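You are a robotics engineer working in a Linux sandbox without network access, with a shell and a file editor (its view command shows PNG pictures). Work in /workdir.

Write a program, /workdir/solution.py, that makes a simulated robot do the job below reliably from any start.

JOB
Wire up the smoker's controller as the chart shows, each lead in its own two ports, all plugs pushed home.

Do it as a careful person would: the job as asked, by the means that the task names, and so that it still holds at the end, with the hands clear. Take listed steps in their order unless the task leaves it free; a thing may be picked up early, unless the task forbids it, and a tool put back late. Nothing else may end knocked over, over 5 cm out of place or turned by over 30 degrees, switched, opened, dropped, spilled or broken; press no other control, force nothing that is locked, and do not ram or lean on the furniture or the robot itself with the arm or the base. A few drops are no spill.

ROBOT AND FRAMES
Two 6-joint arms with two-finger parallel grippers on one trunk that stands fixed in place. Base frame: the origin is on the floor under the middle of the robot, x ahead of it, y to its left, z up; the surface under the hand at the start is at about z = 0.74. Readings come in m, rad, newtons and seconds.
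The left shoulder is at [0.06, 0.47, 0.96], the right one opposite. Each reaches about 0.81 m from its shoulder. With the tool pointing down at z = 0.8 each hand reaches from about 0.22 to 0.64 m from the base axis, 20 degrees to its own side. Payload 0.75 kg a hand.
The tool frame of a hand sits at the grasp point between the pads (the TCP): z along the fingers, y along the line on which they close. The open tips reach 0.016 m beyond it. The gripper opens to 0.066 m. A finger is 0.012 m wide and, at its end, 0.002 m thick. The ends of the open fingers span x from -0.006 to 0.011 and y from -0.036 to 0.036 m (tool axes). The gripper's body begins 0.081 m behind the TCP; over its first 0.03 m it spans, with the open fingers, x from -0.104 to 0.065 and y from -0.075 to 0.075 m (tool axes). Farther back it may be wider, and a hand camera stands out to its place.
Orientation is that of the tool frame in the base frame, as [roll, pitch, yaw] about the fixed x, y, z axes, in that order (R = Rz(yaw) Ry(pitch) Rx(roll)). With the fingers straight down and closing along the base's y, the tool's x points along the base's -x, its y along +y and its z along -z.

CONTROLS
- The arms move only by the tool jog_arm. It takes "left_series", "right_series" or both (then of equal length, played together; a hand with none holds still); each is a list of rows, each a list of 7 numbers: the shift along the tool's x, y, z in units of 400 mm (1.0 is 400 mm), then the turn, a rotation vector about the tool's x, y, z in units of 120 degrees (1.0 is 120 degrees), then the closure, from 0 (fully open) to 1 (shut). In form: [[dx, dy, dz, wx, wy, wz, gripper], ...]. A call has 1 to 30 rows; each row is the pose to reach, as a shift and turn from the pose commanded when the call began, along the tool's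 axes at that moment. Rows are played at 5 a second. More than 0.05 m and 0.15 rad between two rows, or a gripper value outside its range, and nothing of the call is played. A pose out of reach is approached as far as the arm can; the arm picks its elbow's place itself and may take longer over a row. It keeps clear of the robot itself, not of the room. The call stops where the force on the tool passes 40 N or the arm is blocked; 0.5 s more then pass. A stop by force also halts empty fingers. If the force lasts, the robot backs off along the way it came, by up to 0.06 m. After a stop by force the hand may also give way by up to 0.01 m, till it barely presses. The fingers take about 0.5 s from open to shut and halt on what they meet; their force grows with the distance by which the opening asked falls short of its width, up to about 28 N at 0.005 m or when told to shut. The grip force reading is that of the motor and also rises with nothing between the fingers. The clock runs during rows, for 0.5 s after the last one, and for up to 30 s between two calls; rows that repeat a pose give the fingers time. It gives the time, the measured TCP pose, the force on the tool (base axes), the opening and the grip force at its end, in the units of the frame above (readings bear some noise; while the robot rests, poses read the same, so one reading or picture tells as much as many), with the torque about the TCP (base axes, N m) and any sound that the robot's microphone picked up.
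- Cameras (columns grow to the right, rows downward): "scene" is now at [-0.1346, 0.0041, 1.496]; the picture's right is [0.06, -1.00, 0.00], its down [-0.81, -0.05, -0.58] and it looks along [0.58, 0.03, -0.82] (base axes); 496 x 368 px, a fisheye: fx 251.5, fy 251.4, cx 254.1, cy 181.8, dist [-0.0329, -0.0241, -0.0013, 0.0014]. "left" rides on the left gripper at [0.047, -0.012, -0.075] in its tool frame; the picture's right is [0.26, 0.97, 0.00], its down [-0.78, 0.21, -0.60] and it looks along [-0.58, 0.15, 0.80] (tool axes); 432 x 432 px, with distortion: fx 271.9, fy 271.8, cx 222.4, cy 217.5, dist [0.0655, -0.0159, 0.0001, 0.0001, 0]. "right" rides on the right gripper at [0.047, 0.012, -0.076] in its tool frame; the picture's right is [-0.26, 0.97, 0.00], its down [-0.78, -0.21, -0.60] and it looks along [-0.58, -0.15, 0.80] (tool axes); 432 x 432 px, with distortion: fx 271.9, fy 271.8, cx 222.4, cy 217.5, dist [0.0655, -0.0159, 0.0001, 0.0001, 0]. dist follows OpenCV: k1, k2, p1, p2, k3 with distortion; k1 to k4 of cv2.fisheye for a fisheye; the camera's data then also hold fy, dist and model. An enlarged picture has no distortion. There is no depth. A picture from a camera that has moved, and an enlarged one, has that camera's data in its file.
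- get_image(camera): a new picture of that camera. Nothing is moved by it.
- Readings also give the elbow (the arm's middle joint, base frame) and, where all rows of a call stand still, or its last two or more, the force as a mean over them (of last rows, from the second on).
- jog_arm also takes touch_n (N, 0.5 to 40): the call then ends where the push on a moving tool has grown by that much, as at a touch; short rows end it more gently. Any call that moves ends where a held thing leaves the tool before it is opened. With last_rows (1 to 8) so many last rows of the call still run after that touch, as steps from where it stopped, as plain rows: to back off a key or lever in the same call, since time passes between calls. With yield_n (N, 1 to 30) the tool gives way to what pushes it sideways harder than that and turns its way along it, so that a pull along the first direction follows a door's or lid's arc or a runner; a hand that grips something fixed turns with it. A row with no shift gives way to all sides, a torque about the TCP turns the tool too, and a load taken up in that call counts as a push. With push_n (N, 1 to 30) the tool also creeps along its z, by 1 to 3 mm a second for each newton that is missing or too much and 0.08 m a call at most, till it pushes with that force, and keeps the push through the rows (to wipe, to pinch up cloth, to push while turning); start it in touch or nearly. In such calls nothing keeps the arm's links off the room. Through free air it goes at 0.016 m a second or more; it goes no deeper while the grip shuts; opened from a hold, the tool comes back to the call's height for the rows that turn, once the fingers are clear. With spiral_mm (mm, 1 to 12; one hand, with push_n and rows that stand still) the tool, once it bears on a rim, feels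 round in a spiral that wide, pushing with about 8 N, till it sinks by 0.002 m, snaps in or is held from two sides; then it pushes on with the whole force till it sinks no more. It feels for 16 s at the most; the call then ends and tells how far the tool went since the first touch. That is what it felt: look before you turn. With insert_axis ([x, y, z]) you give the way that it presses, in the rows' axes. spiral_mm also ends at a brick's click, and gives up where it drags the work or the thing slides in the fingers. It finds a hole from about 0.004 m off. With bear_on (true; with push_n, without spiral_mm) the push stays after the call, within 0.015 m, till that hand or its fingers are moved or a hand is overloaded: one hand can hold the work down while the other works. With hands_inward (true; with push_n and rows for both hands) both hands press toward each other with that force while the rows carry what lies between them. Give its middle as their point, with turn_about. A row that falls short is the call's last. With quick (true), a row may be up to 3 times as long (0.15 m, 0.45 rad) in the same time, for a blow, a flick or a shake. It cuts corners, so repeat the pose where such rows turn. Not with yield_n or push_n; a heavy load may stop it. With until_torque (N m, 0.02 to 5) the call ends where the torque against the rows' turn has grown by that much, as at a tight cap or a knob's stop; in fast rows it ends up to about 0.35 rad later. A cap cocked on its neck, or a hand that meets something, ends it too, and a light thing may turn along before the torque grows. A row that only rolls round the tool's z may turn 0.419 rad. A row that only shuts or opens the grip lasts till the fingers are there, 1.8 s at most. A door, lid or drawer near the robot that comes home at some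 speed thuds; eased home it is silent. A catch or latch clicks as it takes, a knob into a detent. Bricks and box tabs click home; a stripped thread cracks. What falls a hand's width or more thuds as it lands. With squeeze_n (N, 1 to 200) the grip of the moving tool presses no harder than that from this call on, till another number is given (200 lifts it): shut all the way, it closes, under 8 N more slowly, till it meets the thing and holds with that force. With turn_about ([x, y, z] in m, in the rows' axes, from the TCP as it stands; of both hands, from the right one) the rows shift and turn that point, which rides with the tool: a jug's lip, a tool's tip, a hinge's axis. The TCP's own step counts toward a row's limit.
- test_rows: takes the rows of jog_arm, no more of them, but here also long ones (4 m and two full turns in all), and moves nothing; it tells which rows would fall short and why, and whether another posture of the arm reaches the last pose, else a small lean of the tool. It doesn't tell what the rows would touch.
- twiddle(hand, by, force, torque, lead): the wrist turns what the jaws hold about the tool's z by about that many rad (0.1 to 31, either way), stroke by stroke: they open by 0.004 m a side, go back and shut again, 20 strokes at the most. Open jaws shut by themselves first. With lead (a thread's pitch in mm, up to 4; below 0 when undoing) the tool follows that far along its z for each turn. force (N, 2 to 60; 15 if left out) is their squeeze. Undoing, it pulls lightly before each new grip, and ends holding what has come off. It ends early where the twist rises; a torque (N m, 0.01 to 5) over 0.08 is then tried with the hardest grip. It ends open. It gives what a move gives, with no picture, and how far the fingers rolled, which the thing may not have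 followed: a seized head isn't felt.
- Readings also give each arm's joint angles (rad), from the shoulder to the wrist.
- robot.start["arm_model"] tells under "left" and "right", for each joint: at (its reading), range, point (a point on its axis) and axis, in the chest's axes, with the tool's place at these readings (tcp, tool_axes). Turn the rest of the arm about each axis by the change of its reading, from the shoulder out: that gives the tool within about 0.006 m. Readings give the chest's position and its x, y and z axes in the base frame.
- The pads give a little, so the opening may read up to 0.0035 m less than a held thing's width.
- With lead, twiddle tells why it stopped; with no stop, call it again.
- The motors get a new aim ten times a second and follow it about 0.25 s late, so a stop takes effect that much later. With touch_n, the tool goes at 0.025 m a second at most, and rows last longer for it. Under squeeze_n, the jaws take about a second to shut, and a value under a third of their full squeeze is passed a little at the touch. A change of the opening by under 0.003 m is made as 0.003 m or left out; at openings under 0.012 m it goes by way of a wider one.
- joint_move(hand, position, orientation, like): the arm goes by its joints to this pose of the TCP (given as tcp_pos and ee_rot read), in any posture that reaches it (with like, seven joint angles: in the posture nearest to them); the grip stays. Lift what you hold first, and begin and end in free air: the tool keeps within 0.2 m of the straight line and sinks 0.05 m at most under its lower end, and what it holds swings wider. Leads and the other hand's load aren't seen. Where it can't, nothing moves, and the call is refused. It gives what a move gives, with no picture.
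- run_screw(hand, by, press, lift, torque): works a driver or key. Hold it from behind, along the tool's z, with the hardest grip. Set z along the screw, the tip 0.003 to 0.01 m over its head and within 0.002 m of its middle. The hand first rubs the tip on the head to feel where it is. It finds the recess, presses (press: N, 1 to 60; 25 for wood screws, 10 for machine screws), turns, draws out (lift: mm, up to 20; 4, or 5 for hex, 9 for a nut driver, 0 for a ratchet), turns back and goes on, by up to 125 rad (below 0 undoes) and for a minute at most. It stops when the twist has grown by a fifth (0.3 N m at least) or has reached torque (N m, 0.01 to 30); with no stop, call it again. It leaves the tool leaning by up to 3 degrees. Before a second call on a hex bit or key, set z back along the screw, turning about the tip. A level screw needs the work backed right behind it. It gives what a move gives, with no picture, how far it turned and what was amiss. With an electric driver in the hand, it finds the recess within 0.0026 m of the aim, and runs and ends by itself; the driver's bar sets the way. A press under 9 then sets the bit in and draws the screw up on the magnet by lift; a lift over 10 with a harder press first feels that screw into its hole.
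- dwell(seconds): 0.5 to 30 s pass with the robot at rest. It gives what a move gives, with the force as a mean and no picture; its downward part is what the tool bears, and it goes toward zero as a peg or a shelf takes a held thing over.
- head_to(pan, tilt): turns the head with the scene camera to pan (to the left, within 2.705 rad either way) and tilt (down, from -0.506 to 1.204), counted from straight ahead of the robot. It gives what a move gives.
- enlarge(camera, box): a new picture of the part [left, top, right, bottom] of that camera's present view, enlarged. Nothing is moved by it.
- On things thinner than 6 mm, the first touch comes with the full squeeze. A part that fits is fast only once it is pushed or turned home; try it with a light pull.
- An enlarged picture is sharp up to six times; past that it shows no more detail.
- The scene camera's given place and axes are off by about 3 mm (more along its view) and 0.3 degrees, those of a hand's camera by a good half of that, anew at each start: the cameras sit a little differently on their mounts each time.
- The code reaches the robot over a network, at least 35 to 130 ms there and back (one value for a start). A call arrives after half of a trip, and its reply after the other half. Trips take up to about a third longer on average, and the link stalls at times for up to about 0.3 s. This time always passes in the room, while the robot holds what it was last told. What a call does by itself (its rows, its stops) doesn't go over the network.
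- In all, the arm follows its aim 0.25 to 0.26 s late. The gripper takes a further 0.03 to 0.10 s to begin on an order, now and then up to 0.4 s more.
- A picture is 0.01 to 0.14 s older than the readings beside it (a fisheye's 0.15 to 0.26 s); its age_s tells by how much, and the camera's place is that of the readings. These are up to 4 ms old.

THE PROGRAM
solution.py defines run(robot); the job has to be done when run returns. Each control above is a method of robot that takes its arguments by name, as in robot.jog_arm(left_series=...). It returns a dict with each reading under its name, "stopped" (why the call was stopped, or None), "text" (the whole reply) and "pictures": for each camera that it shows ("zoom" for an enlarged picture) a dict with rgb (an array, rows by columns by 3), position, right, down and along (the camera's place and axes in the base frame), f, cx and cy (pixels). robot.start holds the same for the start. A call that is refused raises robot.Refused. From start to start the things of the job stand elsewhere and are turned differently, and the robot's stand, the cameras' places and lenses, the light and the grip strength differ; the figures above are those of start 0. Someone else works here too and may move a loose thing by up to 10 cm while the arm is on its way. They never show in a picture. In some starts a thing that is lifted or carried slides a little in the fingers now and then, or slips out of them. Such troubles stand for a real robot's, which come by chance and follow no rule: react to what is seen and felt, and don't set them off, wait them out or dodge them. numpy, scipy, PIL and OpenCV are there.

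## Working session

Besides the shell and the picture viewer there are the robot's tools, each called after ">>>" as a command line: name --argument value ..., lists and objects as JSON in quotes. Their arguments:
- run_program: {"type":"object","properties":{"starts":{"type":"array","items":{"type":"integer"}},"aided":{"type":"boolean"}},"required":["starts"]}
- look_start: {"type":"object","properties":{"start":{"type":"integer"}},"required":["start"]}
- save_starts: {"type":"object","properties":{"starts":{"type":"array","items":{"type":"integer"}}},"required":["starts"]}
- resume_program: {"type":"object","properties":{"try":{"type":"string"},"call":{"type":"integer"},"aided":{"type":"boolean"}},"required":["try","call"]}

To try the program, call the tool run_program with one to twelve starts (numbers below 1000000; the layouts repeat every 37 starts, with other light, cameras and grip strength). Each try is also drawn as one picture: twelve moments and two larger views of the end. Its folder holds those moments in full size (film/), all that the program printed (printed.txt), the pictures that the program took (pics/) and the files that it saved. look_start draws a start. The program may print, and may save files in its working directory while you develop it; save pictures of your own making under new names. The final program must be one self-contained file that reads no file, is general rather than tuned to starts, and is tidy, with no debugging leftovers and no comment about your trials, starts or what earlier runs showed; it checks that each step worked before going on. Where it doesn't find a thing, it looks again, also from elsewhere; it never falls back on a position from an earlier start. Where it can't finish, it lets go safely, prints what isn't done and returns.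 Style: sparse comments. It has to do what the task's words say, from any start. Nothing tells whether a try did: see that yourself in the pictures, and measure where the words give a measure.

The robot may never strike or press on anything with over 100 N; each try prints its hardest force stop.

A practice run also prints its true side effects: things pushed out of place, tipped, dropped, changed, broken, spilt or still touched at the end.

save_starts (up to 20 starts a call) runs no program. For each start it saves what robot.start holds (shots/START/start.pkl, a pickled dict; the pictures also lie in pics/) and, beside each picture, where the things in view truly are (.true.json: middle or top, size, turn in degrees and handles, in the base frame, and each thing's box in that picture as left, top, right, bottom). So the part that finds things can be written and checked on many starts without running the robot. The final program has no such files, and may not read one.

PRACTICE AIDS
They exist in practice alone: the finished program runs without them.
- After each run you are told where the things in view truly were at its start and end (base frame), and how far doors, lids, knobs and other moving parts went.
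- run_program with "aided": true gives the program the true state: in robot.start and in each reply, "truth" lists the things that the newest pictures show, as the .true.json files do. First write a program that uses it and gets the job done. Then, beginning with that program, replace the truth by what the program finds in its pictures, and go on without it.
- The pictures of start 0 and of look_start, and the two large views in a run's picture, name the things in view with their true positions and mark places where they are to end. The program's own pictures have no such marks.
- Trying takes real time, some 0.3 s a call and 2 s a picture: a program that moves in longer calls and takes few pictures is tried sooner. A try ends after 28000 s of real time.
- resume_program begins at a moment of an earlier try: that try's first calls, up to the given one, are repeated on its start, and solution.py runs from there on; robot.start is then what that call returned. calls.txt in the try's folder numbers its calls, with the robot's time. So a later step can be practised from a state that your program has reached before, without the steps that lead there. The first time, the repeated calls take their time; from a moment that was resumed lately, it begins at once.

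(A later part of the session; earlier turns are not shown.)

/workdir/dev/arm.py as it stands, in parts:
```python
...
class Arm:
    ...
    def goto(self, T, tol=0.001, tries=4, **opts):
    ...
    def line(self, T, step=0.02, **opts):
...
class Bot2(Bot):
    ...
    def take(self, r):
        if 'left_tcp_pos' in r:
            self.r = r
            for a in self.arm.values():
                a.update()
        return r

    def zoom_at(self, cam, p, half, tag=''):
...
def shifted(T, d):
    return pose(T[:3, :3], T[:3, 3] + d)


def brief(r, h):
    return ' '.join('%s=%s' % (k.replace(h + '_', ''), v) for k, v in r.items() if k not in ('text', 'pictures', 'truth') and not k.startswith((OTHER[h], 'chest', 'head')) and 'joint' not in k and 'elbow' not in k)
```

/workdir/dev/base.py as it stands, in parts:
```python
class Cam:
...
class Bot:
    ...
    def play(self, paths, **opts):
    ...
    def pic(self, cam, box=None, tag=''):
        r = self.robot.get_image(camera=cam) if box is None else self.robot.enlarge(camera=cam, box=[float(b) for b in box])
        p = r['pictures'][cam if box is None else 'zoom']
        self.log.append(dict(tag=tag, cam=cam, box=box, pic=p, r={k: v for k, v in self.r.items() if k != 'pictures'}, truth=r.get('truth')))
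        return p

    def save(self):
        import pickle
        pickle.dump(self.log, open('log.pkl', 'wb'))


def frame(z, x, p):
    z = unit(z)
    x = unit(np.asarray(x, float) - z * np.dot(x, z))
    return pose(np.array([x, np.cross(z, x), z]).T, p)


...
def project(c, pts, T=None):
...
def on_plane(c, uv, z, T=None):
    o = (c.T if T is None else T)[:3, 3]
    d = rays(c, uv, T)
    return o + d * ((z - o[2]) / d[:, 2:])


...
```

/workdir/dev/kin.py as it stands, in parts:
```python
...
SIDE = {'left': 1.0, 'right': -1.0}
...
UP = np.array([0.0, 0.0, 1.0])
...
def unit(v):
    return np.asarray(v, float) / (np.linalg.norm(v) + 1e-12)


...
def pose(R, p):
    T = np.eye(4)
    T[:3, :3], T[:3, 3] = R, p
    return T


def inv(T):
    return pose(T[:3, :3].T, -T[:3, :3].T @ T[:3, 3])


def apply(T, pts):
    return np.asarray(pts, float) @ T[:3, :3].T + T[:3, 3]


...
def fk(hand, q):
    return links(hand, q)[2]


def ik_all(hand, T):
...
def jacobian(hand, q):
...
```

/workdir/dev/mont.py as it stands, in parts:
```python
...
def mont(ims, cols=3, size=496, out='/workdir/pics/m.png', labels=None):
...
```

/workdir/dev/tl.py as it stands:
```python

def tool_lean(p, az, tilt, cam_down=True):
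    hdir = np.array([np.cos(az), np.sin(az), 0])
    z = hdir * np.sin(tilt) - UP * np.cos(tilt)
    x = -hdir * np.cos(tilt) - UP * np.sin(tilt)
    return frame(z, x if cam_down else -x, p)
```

View /workdir/pics/m.png

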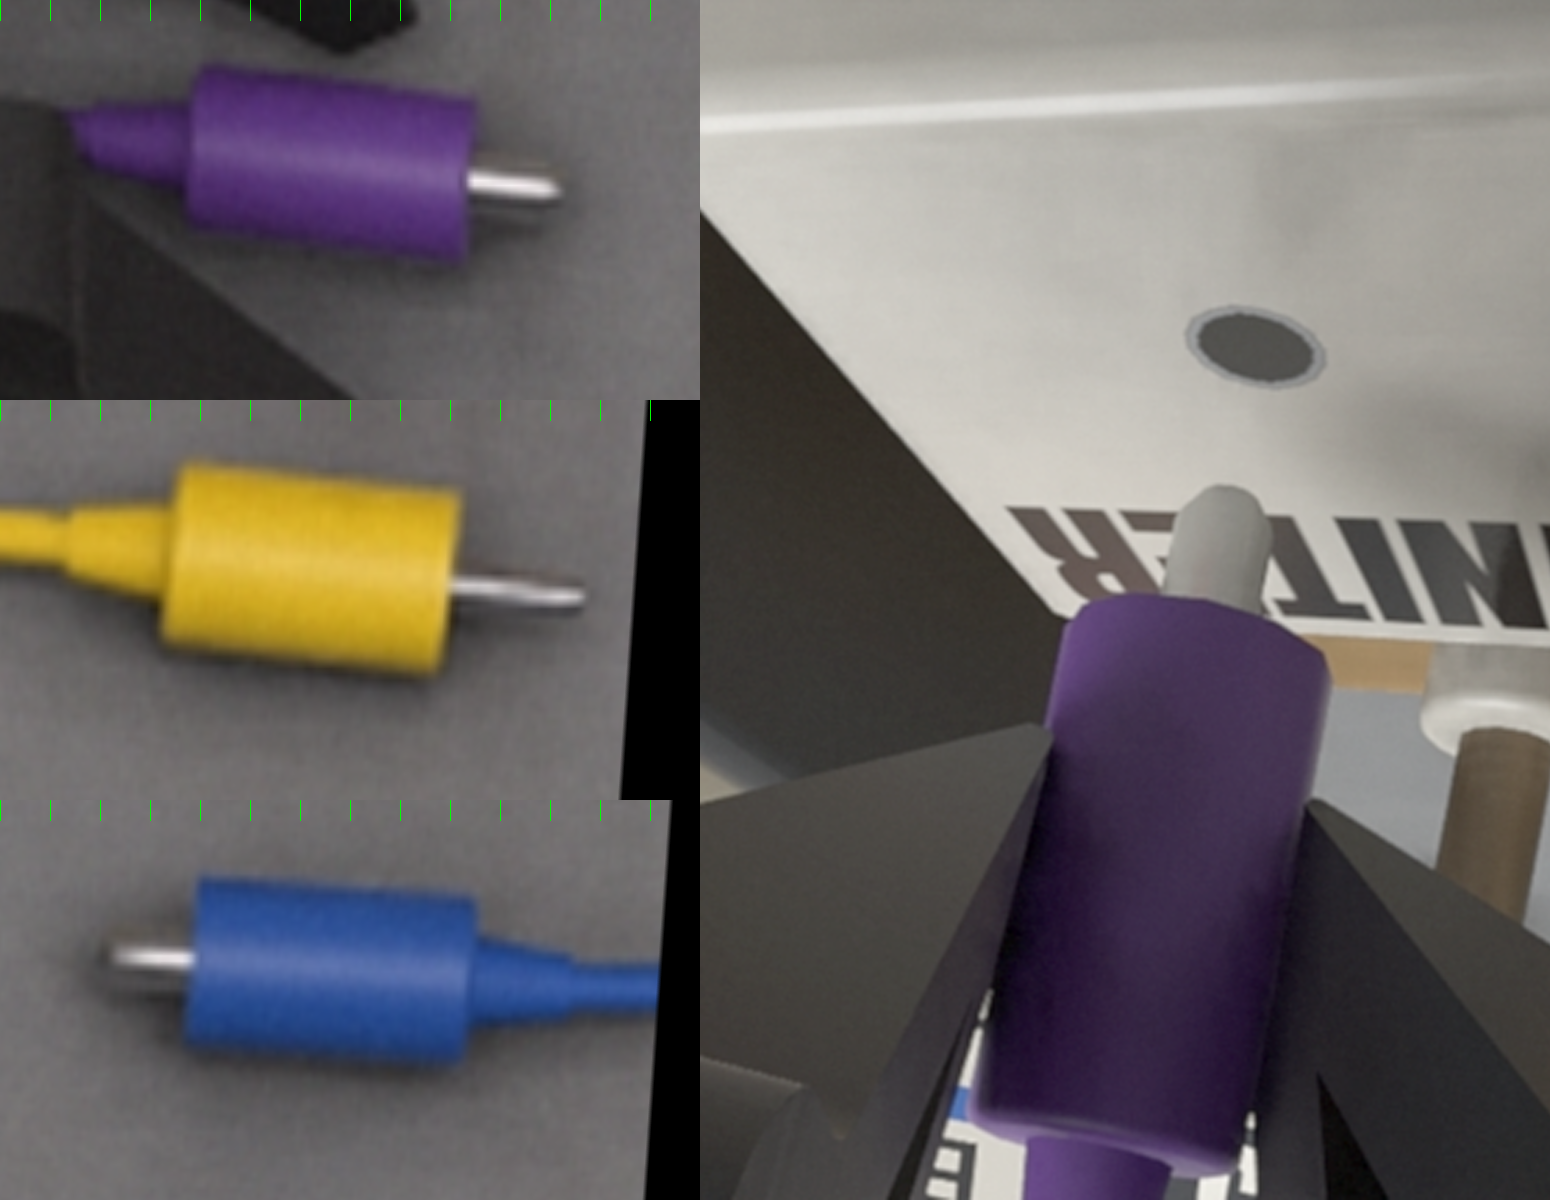

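```bash
cd /workdir/dev; cat > vis.py <<'EOF'

from scipy.optimize import least_squares

RADIUS, BODY = 0.0075, 0.028
ROUND = np.linspace(0, 2 * np.pi, 48, endpoint=False)


def across(axis):
    u = unit(np.cross(axis, np.eye(3)[np.argmin(np.abs(axis))]))
    return u, np.cross(axis, u)


def circle(centre, axis, radius):
    u, v = across(axis)
    return centre + radius * (np.cos(ROUND)[:, None] * u + np.sin(ROUND)[:, None] * v)


def barrel(face, axis):
    return np.vstack([circle(face - axis * s, axis, RADIUS - r) for s, r in ((0, 0.0006), (0.0006, 0), (BODY - 0.0006, 0), (BODY, 0.0006))])


def hull(uv):
    i = cv2.convexHull(uv.astype(np.float32), returnPoints=False).ravel()
    p = uv[i]
    e = np.roll(p, -1, 0) - p
    n = np.c_[e[:, 1], -e[:, 0]] / (np.linalg.norm(e, axis=1, keepdims=True) + 1e-9)
    if np.sum(n * (p - p.mean(0))) < 0:
        n = -n
    return i, p, e, n


def outside(uv, pts):
    _, p, e, n = hull(uv)
    ok = np.linalg.norm(e, axis=1) > 1e-3
    return (pts @ n[ok].T - (n * p).sum(1)[ok]).max(1)


def contour(uv, xyz, count):
    i, p, e, n = hull(uv)
    s = np.r_[0, np.cumsum(np.linalg.norm(e, axis=1))]
    at = np.linspace(0, s[-1], count, endpoint=False)
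    k = np.clip(np.searchsorted(s, at, 'right') - 1, 0, len(p) - 1)
    t = ((at - s[k]) / (s[k + 1] - s[k] + 1e-9))[:, None]
    return p[k] + e[k] * t, n[k], xyz[i[k]] * (1 - t) + xyz[np.roll(i, -1)[k]] * t


def profiles(img, pts, normals, steps):
    g = (pts[:, None] + normals[:, None] * steps[None, :, None]).astype(np.float32)
    ok = (g >= 0).all((1, 2)) & (g[..., 0] < img.shape[1] - 1).all(1) & (g[..., 1] < img.shape[0] - 1).all(1)
    return cv2.remap(img, g[..., 0], g[..., 1], cv2.INTER_LINEAR), ok


def peak(score, steps):
    j = np.clip(score.argmax(1), 1, len(steps) - 2)
    a, b, c = (score[np.arange(len(j)), j + k] for k in (-1, 0, 1))
    return steps[j] + np.clip(0.5 * (a - c) / np.minimum(a - 2 * b + c, -1e-9), -1, 1) * (steps[1] - steps[0]), b


HUES = {'red': 358, 'orange': 22, 'yellow': 48, 'green': 128, 'blue': 216, 'purple': 270}


def colour_map(rgb, name, width=14):
    hsv = cv2.cvtColor(cv2.GaussianBlur(rgb.astype(np.float32), (0, 0), 0.8) / 255, cv2.COLOR_RGB2HSV)
    width = 30 if name in ('green', 'purple') else width
    dh = np.abs((hsv[..., 0] - HUES[name] + 180) % 360 - 180)
    return np.clip((width - dh) / 4, 0, 1) * np.clip((hsv[..., 1] - 0.25) / 0.15, 0, 1) * np.clip((hsv[..., 1] * hsv[..., 2] - 0.02) / 0.03, 0, 1)


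def fit_plug(c, T, name, face, axis, hidden=None, prior=None, draw=None):
    m = colour_map(c.rgb, name)
    img = cv2.GaussianBlur(c.rgb.astype(np.float32), (0, 0), 0.7)
    u, v = across(axis)
    def unpack(x):
        return face + x[:3], unit(axis + u * x[3] + v * x[4])
    x = np.zeros(5)
    for reach in (0.005, 0.003, 0.0015, 0.0008, 0.0008):
        f, a = unpack(x)
        xyz = barrel(f, a)
        scale = c.K[0, 0] / np.linalg.norm(f - T[:3, 3])
        pts, nrm, at = contour(project(c, xyz, T), xyz, 160)
        steps = np.arange(-max(reach * scale, 2.5) - 2, max(reach * scale, 2.5) + 2.01, 0.5)
        pm, ok = profiles(m, pts, nrm, steps)
        pc, _ = profiles(img, pts, nrm, steps)
        grad = np.linalg.norm(pc[:, 6:-2] - pc[:, 2:-6], axis=2)
        gate = np.clip(pm[:, :-8] - pm[:, 8:], 0, 1)
        d, s = peak(np.sqrt(grad) * np.minimum(gate * 2, 1), steps[4:-4])
        back = project(c, np.array([f - a * BODY, f - a * (BODY + 0.01)]), T)
        ok &= (s > 2.5) & ~(((at - f) @ a < -BODY + 0.002) & (np.abs(np.cross(unit(back[1] - back[0]), pts - back[0])) < 0.0052 * scale))
        if hidden is not None:
            ok &= ~hidden(at)
        edge = (pts + nrm * d[:, None])[ok]
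        def res(x):
            f, a = unpack(x)
            return np.r_[outside(project(c, barrel(f, a), T), edge) / (0.3 + reach * scale * 0.05), prior(f, a) if prior else []]
        sol = least_squares(res, x, x_scale=[1e-3] * 3 + [0.03] * 2, loss='cauchy', diff_step=None)
        x = sol.x
    f, a = unpack(x)
    r = outside(project(c, barrel(f, a), T), edge)
    if draw is not None:
        k = 3
        im = cv2.resize((255 * (c.rgb[..., ::-1] / 255.) ** 0.7).astype(np.uint8), None, fx=k, fy=k, interpolation=cv2.INTER_CUBIC)
        cv2.polylines(im, [np.int32((hull(project(c, barrel(f, a), T))[1] + 0.5) * k)], True, (0, 255, 0), 1)
        for p in edge:
            cv2.circle(im, tuple(np.int32((p + 0.5) * k)), 2, (0, 255, 255), -1)
        draw.append(im)
    return f, a, len(edge), np.median(np.abs(r)), np.sqrt(np.diag(np.linalg.inv(sol.jac.T @ sol.jac)))
EOF
cat > t.py <<'EOF'
for f in ('kin','base','tl','arm','vis'): exec(open(f+'.py').read())
import pickle, warnings; warnings.simplefilter('ignore')
np.set_printoptions(linewidth=200,suppress=True,precision=3)
L=pickle.load(open('../runs/008_start0/log.pkl','rb'))
dr=[]
for e in L:
    if e['cam']=='left' and e['tag'] in ('shut','lifted','hover'):
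        c=Cam(e['pic']); r=e['r']; Tr=pose(Rot.from_euler('xyz',r['left_ee_rot']).as_matrix(), r['left_tcp_pos']); M=inv(Tr)@c.T
        ph=np.radians(50); ax=np.array([np.sin(ph),0,np.cos(ph)]); face=np.array([0.002,0,0.010])+ax*0.014
        hid=lambda p: (p[:,2]<0.019)&(np.abs(p[:,0]-0.002)<0.006+0.3*(0.016-p[:,2]))&(np.abs(p[:,1])>0.005)
        f,a,n,res,sd=fit_plug(c,M,'purple',face,ax,hid,None,dr)
        print(e['tag'],f*1000,a,np.degrees(np.arctan2(a[0],a[2])),n,res,sd*1000)
        if e['box']:
            q=np.delete(r['left_joint angles'],2); q=min(ik_all('left',Tr),key=lambda a:np.abs(a-q).sum())
            T=fk('left',q+np.radians([-0.15, 0.57, -1.09, 0.18, -0.06, 1.91]))
            print('tip',apply(T,f+a*0.010),'axis',T[:3,:3]@a)
            g=cv2.cvtColor(c.rgb,cv2.COLOR_RGB2GRAY)[100:150,200:270]
            for th in (112,165):
                cs=cv2.findContours(cv2.resize(g,None,fx=8,fy=8,interpolation=cv2.INTER_CUBIC).__lt__(th).astype(np.uint8),cv2.RETR_EXTERNAL,cv2.CHAIN_APPROX_NONE)[0]
                p=(max(cs,key=len)[:,0]+0.5)/8-0.5+[200,100]
                W=on_plane(c,p,0.7835,T@M); el=cv2.fitEllipse((W[:,:2]*1000).astype(np.float32)); print(el)
from mont import mont
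mont(dr[1::2],2,800)
EOF
python3 t.py
```

```text
shut [12.301 -1.578 21.029] [ 0.75  -0.024  0.662] 48.57018364709557 65 0.19976098267937914 [ 0.273  0.11   0.428 25.156  6.712]
lifted [11.762 -1.23  22.469] [ 0.749 -0.014  0.662] 48.53251364021186 69 0.18172587872265922 [ 0.242  0.08   0.365 23.839  4.391]
hover [11.737 -0.49  23.735] [ 0.746 -0.022  0.666] 48.261865612620596 72 0.2028933132097137 [ 0.216  0.064  0.323 22.525  4.129]
hover [11.714 -0.24  24.481] [ 0.773 -0.016  0.634] 50.65052859643128 81 0.22509173019727768 [ 0.122  0.039  0.224 11.711  2.159]
tip [0.514 0.118 0.789] axis [-0.018 -0.008 -1.   ]
((511.5294494628906, 119.17140197753906), (6.989194393157959, 7.222995281219482), 134.1507568359375)
((511.1611328125, 119.5633316040039), (11.92505931854248, 15.179662704467773), 74.83815002441406)
```

View /workdir/pics/m.png

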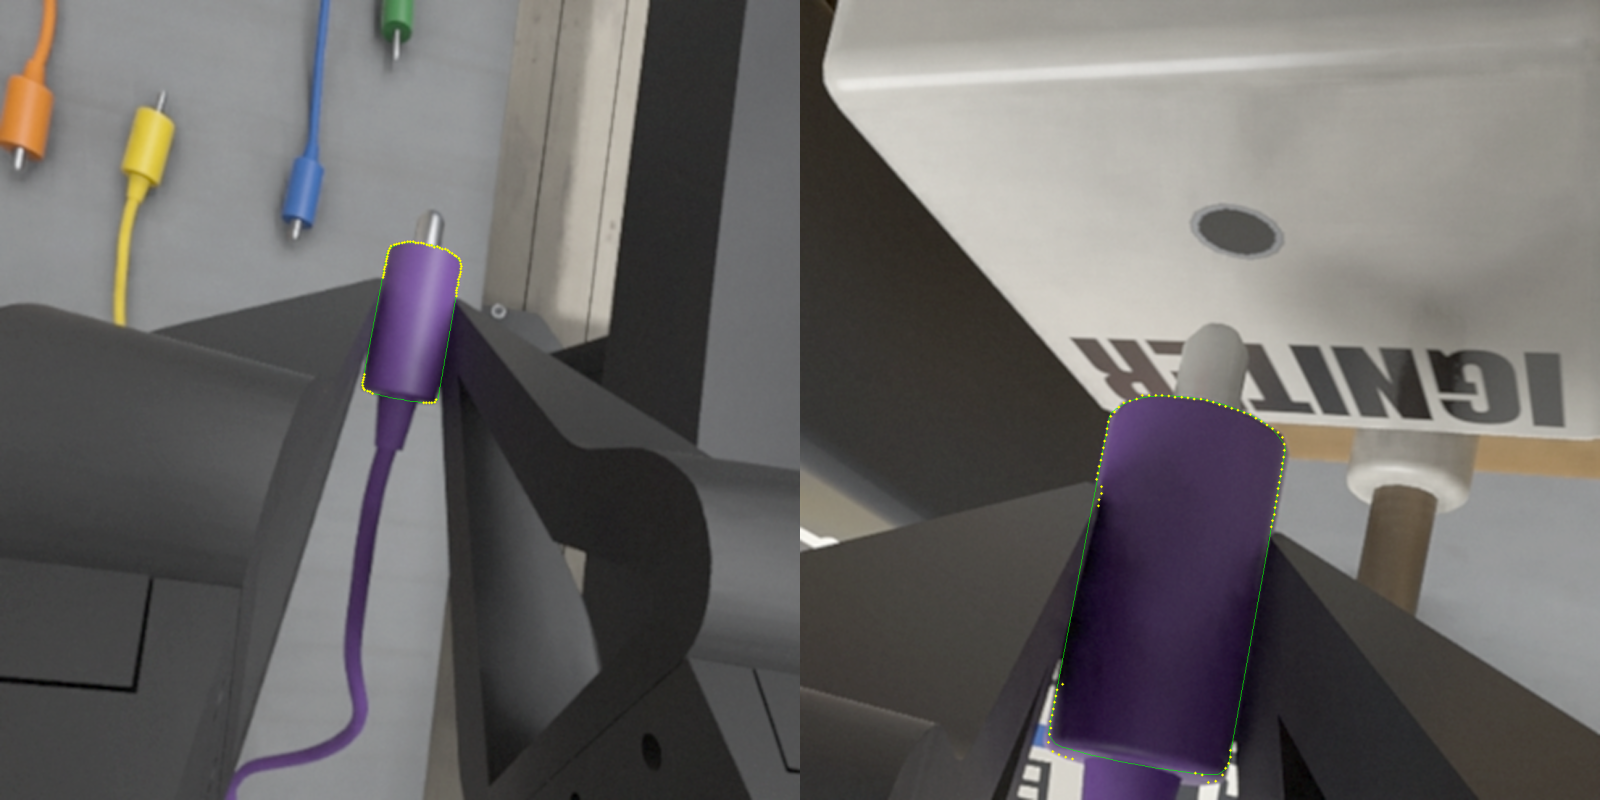

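```bash
cd /workdir/dev; cat > su.py <<'EOF'

def setup(robot):
    b = Bot2.__new__(Bot2)
    b.robot, b.log, b.arm = robot, [], {}
    b.r = robot.start if 'left_tcp_pos' in robot.start else robot.dwell(seconds=0.5)
    b.arm = {h: Arm(b, h) for h in SIDE}
    import pickle
    K = np.array([[271.9, 0, 222.4], [0, 271.8, 217.5], [0, 0, 1]])
    class C: pass
    c = C(); c.K = K; c.dist = np.array([0.0655, -0.0159, 0, 0, 0]); c.fish = False
    b.cam0 = {h: c for h in SIDE}
    b.mount = {'left': np.array([[0.2555, -0.7755, -0.5772, 0.0472], [0.9667, 0.2045, 0.153, -0.0123], [-0.001, -0.597, 0.802, -0.0756], [0, 0, 0, 1]]),
               'right': np.array([[-0.2555, -0.7755, -0.5772, 0.0472], [0.9667, -0.2045, -0.153, 0.0123], [0.001, -0.597, 0.802, -0.0761], [0, 0, 0, 1]])}
    b.arm['left'].offset = np.radians([-0.15, 0.57, -1.09, 0.18, -0.06, 1.91])
    b.arm['right'].offset = np.radians([2.26, 0.12, 0.24, -5.3, -2.68, 6.34])
    for h in SIDE:
        w = b.r[h + '_gripper_width']
        b.arm[h].grip = 1.0 if b.r[h + '_gripper_force'] > 10 else float(np.clip(1 - w / 0.066, 0, 1))
    return b


def run(robot):
    b = setup(robot)
    try:
        go(b, robot)
    finally:
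        b.save()
EOF
cat > e5.py <<'EOF'

def go(b, robot):
    a = b.arm['left']
    port = np.array([0.5115, 0.1192, 0.7835])
    T0 = shifted(a.T, [-0.001, 0.0005, 0])
    for dz in (0.004, 0.008, 0.012):
        a.goto(shifted(T0, -UP * dz), tries=1)
        print(dz, brief(b.r, 'left'))
        b.pic('left', [150, 60, 330, 240], 'down')
    for k in range(6):
        J = jacobian('left', a.q)
        dq = J.T @ np.array([0, 0, -5.0, 0, 0, 0]) / np.array([100, 200, 200, 20, 37, 20])
        r = a.run([a.q + a.slack + dq], hold=2, free=False)
        print(k, np.round((a.T - T0)[:3, 3] * 1000, 1), np.round(a.slack * 1000), brief(b.r, 'left'))
        if k % 2:
            b.pic('left', [150, 60, 330, 240], 'down')
    print(r['text'])
EOF
cat kin.py base.py tl.py arm.py su.py e5.py > ../solution.py
```

```text
(no output)
```

>>> resume_program --try "008_start0" --call 26

```text
start 0: the program ran to its end; ended at 39 s after 15 calls; force stops 0; side effects: wc purple lead b is still touched; picture: runs/009_start0/film.png
truly, at the start (base frame, m): red lead middle [0.466, 0.259, 0.748]; red plug middle [0.433, 0.097, 0.747], turned 165.0 degrees; orange lead middle [0.439, -0.231, 0.743]; orange plug middle [0.442, -0.065, 0.747], turned 9.0 degrees; orange plug middle [0.435, -0.396, 0.747], turned 2.0 degrees; purple lead middle [0.316, 0.189, 0.743]; purple plug middle [0.335, 0.354, 0.747], turned 3.0 degrees; purple plug middle [0.296, 0.025, 0.747], turned -4.0 degrees; yellow lead middle [0.413, 0.101, 0.743]; yellow plug middle [0.432, 0.268, 0.747], turned 3.0 degrees; yellow plug middle [0.395, -0.066, 0.747], turned -3.0 degrees; green lead middle [0.316, -0.326, 0.745]; green plug middle [0.294, -0.158, 0.747], turned 5.0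 degrees; green plug middle [0.33, -0.495, 0.747], turned -177.0 degrees; blue lead middle [0.321, -0.226, 0.75]; blue plug middle [0.327, -0.059, 0.747], turned -4.0 degrees
truly, at the end (base frame, m): red lead middle [0.466, 0.259, 0.748]; red plug middle [0.433, 0.097, 0.747], turned 165.0 degrees; orange lead middle [0.439, -0.231, 0.743]; orange plug middle [0.435, -0.396, 0.747], turned 2.0 degrees; purple lead middle [0.482, 0.225, 0.799]; purple plug middle [0.377, 0.315, 0.748], turned 65.0 degrees; purple plug middle [0.501, 0.121, 0.798], turned 161.0 degrees; yellow lead middle [0.413, 0.101, 0.743]; yellow plug middle [0.432, 0.268, 0.748], turned 3.0 degrees; yellow plug middle [0.395, -0.066, 0.747], turned -3.0 degrees; green lead middle [0.316, -0.326, 0.745]; green plug middle [0.294, -0.158, 0.747], turned 5.0 degrees; green plug middle [0.33, -0.495, 0.747], turned -177.0 degrees; blue lead middle [0.321, -0.226, 0.75]; blue plug middle [0.327, -0.059, 0.747], turned -4.0 degrees; blue plug middle [0.324, -0.393, 0.748], turned -167.0 degrees

0 [  0.7  -0.8 -10.6] [  3.  28.   6.  -7. -12.  10.] stopped=None time=32.9 tcp_pos=[0.4995, 0.1256, 0.8127] ee_rot=[3.095, 0.866, 2.563] force=[-4.8, 4.5, 11.2] mean force=[-4.37, 3.64, 10.53] ft_torque=[-0.02, 0.18, -0.07] gripper_width=0.0137 gripper_force=27.8
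1 [  0.8  -0.4 -11.7] [  4.  40.  15.  -5. -29.   7.] stopped=None time=34.1 tcp_pos=[0.4996, 0.126, 0.8116] ee_rot=[3.101, 0.864, 2.571] force=[3.9, -2.0, 10.8] mean force=[3.47, -1.41, 10.89] ft_torque=[-0.22, -0.36, 0.1] gripper_width=0.0137 gripper_force=28.2
2 [ -1.5   1.  -15.9] [  6.  52.  23. -20. -29.  23.] stopped=None time=35.3 tcp_pos=[0.4973, 0.1274, 0.8075] ee_rot=[3.112, 0.845, 2.58] force=[6.1, -2.4, 13.8] mean force=[5.54, -1.29, 13.66] ft_torque=[-0.16, -0.59, 0.19] gripper_width=0.0137 gripper_force=28.4
3 [ -2.9   2.1 -18.4] [  9.  65.  31. -20. -30.  31.] stopped=None time=36.4 tcp_pos=[0.4959, 0.1285, 0.805] ee_rot=[3.117, 0.831, 2.578] force=[4.8, 0.3, 19.5] mean force=[5.8, -0.36, 19.0] ft_torque=[-0.17, -0.72, 0.32] gripper_width=0.0137 gripper_force=28.0 heard=snap
4 [ -4.9   3.3 -22.5] [ 11.  75.  38. -17. -35.  22.] stopped=None time=37.6 tcp_pos=[0.4939, 0.1297, 0.8009] ee_rot=[3.135, 0.817, 2.595] force=[13.3, -3.8, 21.7] mean force=[11.81, -2.5, 19.7] ft_torque=[-0.16, -0.39, 0.11] gripper_width=0.0137 gripper_force=27.8
5 [ -5.    3.8 -22.7] [ 11.  89.  46. -32. -50.  51.] stopped=None time=38.8 tcp_pos=[0.4938, 0.1302, 0.8007] ee_rot=[3.121, 0.814, 2.58] force=[11.1, -2.5, 24.9] mean force=[12.48, -2.77, 24.86] ft_torque=[-0.14, -1.22, 0.2] gripper_width=0.0137 gripper_force=28.0
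time: 38.8
left_tcp_pos: [0.4938, 0.1302, 0.8007]
left_ee_rot: [3.121, 0.814, 2.58]
left_force: [11.1, -2.5, 24.9]
left_mean force: [12.48, -2.77, 24.86]
left_ft_torque: [-0.14, -1.22, 0.2]
left_gripper_width: 0.0137
left_gripper_force: 28.0
left_joint angles: [0.71, 0.607, 0.0, 1.859, -2.36, 0.183, 2.471]
left_elbow: [0.2272, 0.326, 1.1721]
right_tcp_pos: [0.3316, -0.4619, 1.001]
right_ee_rot: [3.033, -0.042, -3.089]
right_force: [3.2, 0.8, -0.9]
right_mean force: [3.54, 0.2, -0.57]
right_ft_torque: [0.02, 0.04, 0.01]
right_gripper_width: 0.066
right_gripper_force: 0.0
right_joint angles: [-0.045, -0.234, 0.0, 2.026, 0.105, 1.401, -0.117]
right_elbow: [0.0487, -0.4689, 1.2661]
left joints allow a turn about the tool's z of: [5.585, -0.524]
chest position: [-0.0, -0.0002, 0.9598]
chest axes: [[1.0, 0.0, 0.0001], [0.0, 1.0, 0.0003], [-0.0001, -0.0003, 1.0]]
head pan, tilt: [0.002, 0.85]
```

```bash
cd /workdir; python3 dev/mont.py 009 all 3 432; head -30 runs/009*/printed.txt
```

```text
   goto 0 [-0.8  2.2 -4.7] [9. 5. 8.] 
0.004 stopped=None time=29.7 tcp_pos=[0.4996, 0.1242, 0.8239] ee_rot=[3.105, 0.873, 2.564] force=[3.8, -3.7, 2.0] ft_torque=[0.0, 0.36, -0.11] gripper_width=0.0137 gripper_force=27.8
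   goto 0 [-1.4  0.5 -6.2] [5. 8. 2.] 
0.008 stopped=None time=30.7 tcp_pos=[0.5002, 0.1259, 0.8214] ee_rot=[3.096, 0.873, 2.564] force=[-1.6, 0.3, 3.2] ft_torque=[0.02, -0.11, -0.02] gripper_width=0.0137 gripper_force=28.1
   goto 0 [-1.1  1.2 -4.1] [5. 7. 4.] 
0.012 stopped=None time=31.7 tcp_pos=[0.4999, 0.1252, 0.8154] ee_rot=[3.098, 0.872, 2.562] force=[-10.2, 7.4, 11.3] ft_torque=[0.13, 0.5, -0.06] gripper_width=0.0137 gripper_force=27.7
0 [  0.7  -0.8 -10.6] [  3.  28.   6.  -7. -12.  10.] stopped=None time=32.9 tcp_pos=[0.4995, 0.1256, 0.8127] ee_rot=[3.095, 0.866, 2.563] force=[-4.8, 4.5, 11.2] mean force=[-4.37, 3.64, 10.53] ft_torque=[-0.02, 0.18, -0.07] gripper_width=0.0137 gripper_force=27.8
1 [  0.8  -0.4 -11.7] [  4.  40.  15.  -5. -29.   7.] stopped=None time=34.1 tcp_pos=[0.4996, 0.126, 0.8116] ee_rot=[3.101, 0.864, 2.571] force=[3.9, -2.0, 10.8] mean force=[3.47, -1.41, 10.89] ft_torque=[-0.22, -0.36, 0.1] gripper_width=0.0137 gripper_force=28.2
2 [ -1.5   1.  -15.9] [  6.  52.  23. -20. -29.  23.] stopped=None time=35.3 tcp_pos=[0.4973, 0.1274, 0.8075] ee_rot=[3.112, 0.845, 2.58] force=[6.1, -2.4, 13.8] mean force=[5.54, -1.29, 13.66] ft_torque=[-0.16, -0.59, 0.19] gripper_width=0.0137 gripper_force=28.4
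3 [ -2.9   2.1 -18.4] [  9.  65.  31. -20. -30.  31.] stopped=None time=36.4 tcp_pos=[0.4959, 0.1285, 0.805] ee_rot=[3.117, 0.831, 2.578] force=[4.8, 0.3, 19.5] mean force=[5.8, -0.36, 19.0] ft_torque=[-0.17, -0.72, 0.32] gripper_width=0.0137 gripper_force=28.0 heard=snap
4 [ -4.9   3.3 -22.5] [ 11.  75.  38. -17. -35.  22.] stopped=None time=37.6 tcp_pos=[0.4939, 0.1297, 0.8009] ee_rot=[3.135, 0.817, 2.595] force=[13.3, -3.8, 21.7] mean force=[11.81, -2.5, 19.7] ft_torque=[-0.16, -0.39, 0.11] gripper_width=0.0137 gripper_force=27.8
5 [ -5.    3.8 -22.7] [ 11.  89.  46. -32. -50.  51.] stopped=None time=38.8 tcp_pos=[0.4938, 0.1302, 0.8007] ee_rot=[3.121, 0.814, 2.58] force=[11.1, -2.5, 24.9] mean force=[12.48, -2.77, 24.86] ft_torque=[-0.14, -1.22, 0.2] gripper_width=0.0137 gripper_force=28.0
time: 38.8
left_tcp_pos: [0.4938, 0.1302, 0.8007]
left_ee_rot: [3.121, 0.814, 2.58]
left_force: [11.1, -2.5, 24.9]
left_mean force: [12.48, -2.77, 24.86]
left_ft_torque: [-0.14, -1.22, 0.2]
left_gripper_width: 0.0137
left_gripper_force: 28.0
left_joint angles: [0.71, 0.607, 0.0, 1.859, -2.36, 0.183, 2.471]
left_elbow: [0.2272, 0.326, 1.1721]
right_tcp_pos: [0.3316, -0.4619, 1.001]
right_ee_rot: [3.033, -0.042, -3.089]
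right_force: [3.2, 0.8, -0.9]
right_mean force: [3.54, 0.2, -0.57]
right_ft_torque: [0.02, 0.04, 0.01]
right_gripper_width: 0.066
right_gripper_force: 0.0
right_joint angles: [-0.045, -0.234, 0.0, 2.026, 0.105, 1.401, -0.117]
```

View /workdir/pics/m.png

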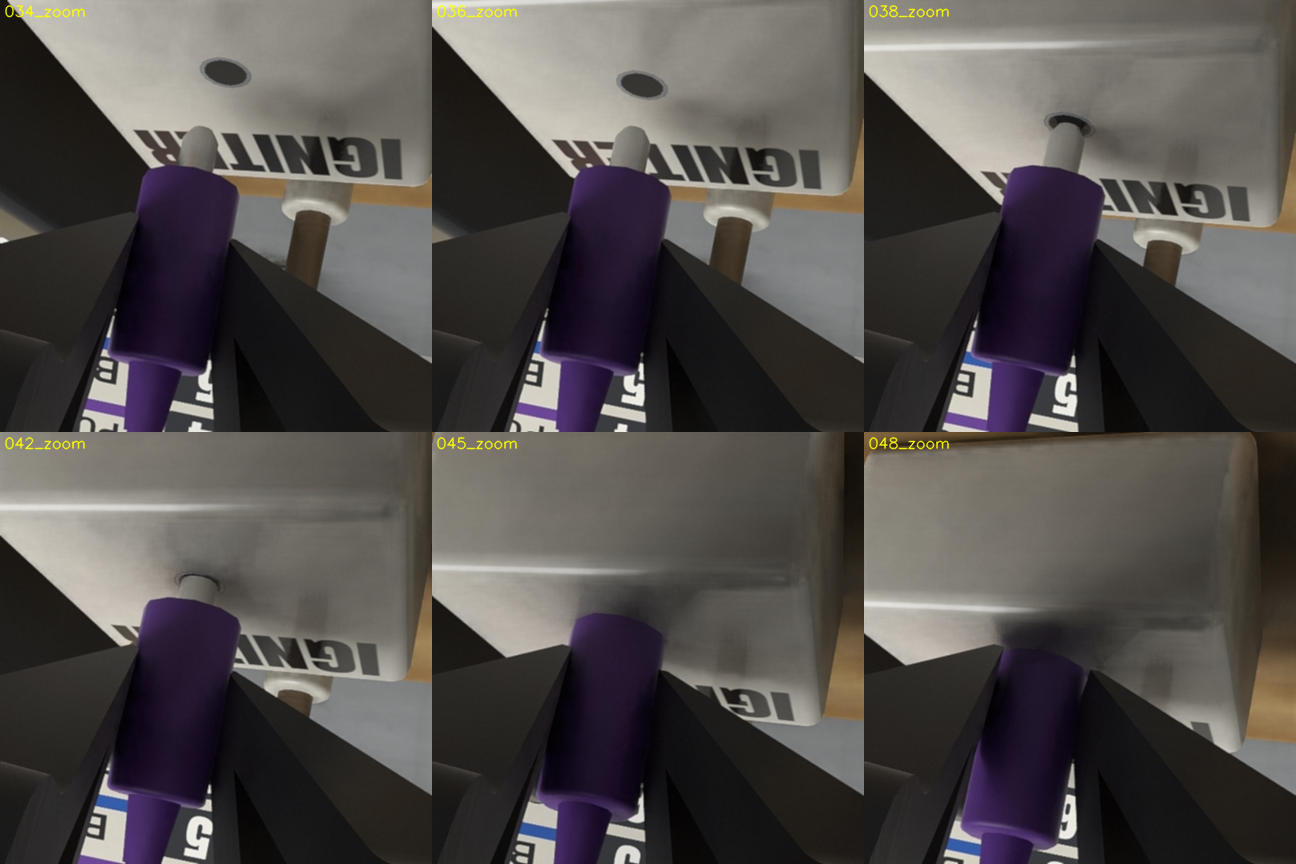

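```bash
cd /workdir/dev; cat > e6.py <<'EOF'

def go(b, robot):
    b.take(robot.head_to(pan=0.0, tilt=0.85))
    home = {h: frame([0, 0, -1], [-1, 0, 0], [0.30, 0.52 * SIDE[h], 1.02]) for h in SIDE}
    b.play({h: b.line(b.T(h), home[h]) for h in SIDE})
    b.scene = sc = b.pic('scene')
    for y in (0.27, 0.0, -0.27):
        b.zoom_at('scene', [0.52, y, 0.79], 48, 'board')
    b.zoom_at('scene', [0.76, 0, 0.87], 75, 'chart')
    for y in (0.3, -0.3):
        b.zoom_at('scene', [0.38, y, 0.75], 90, 'table')
EOF
cat kin.py base.py tl.py arm.py su.py e6.py > ../solution.py
```

```text
(no output)
```

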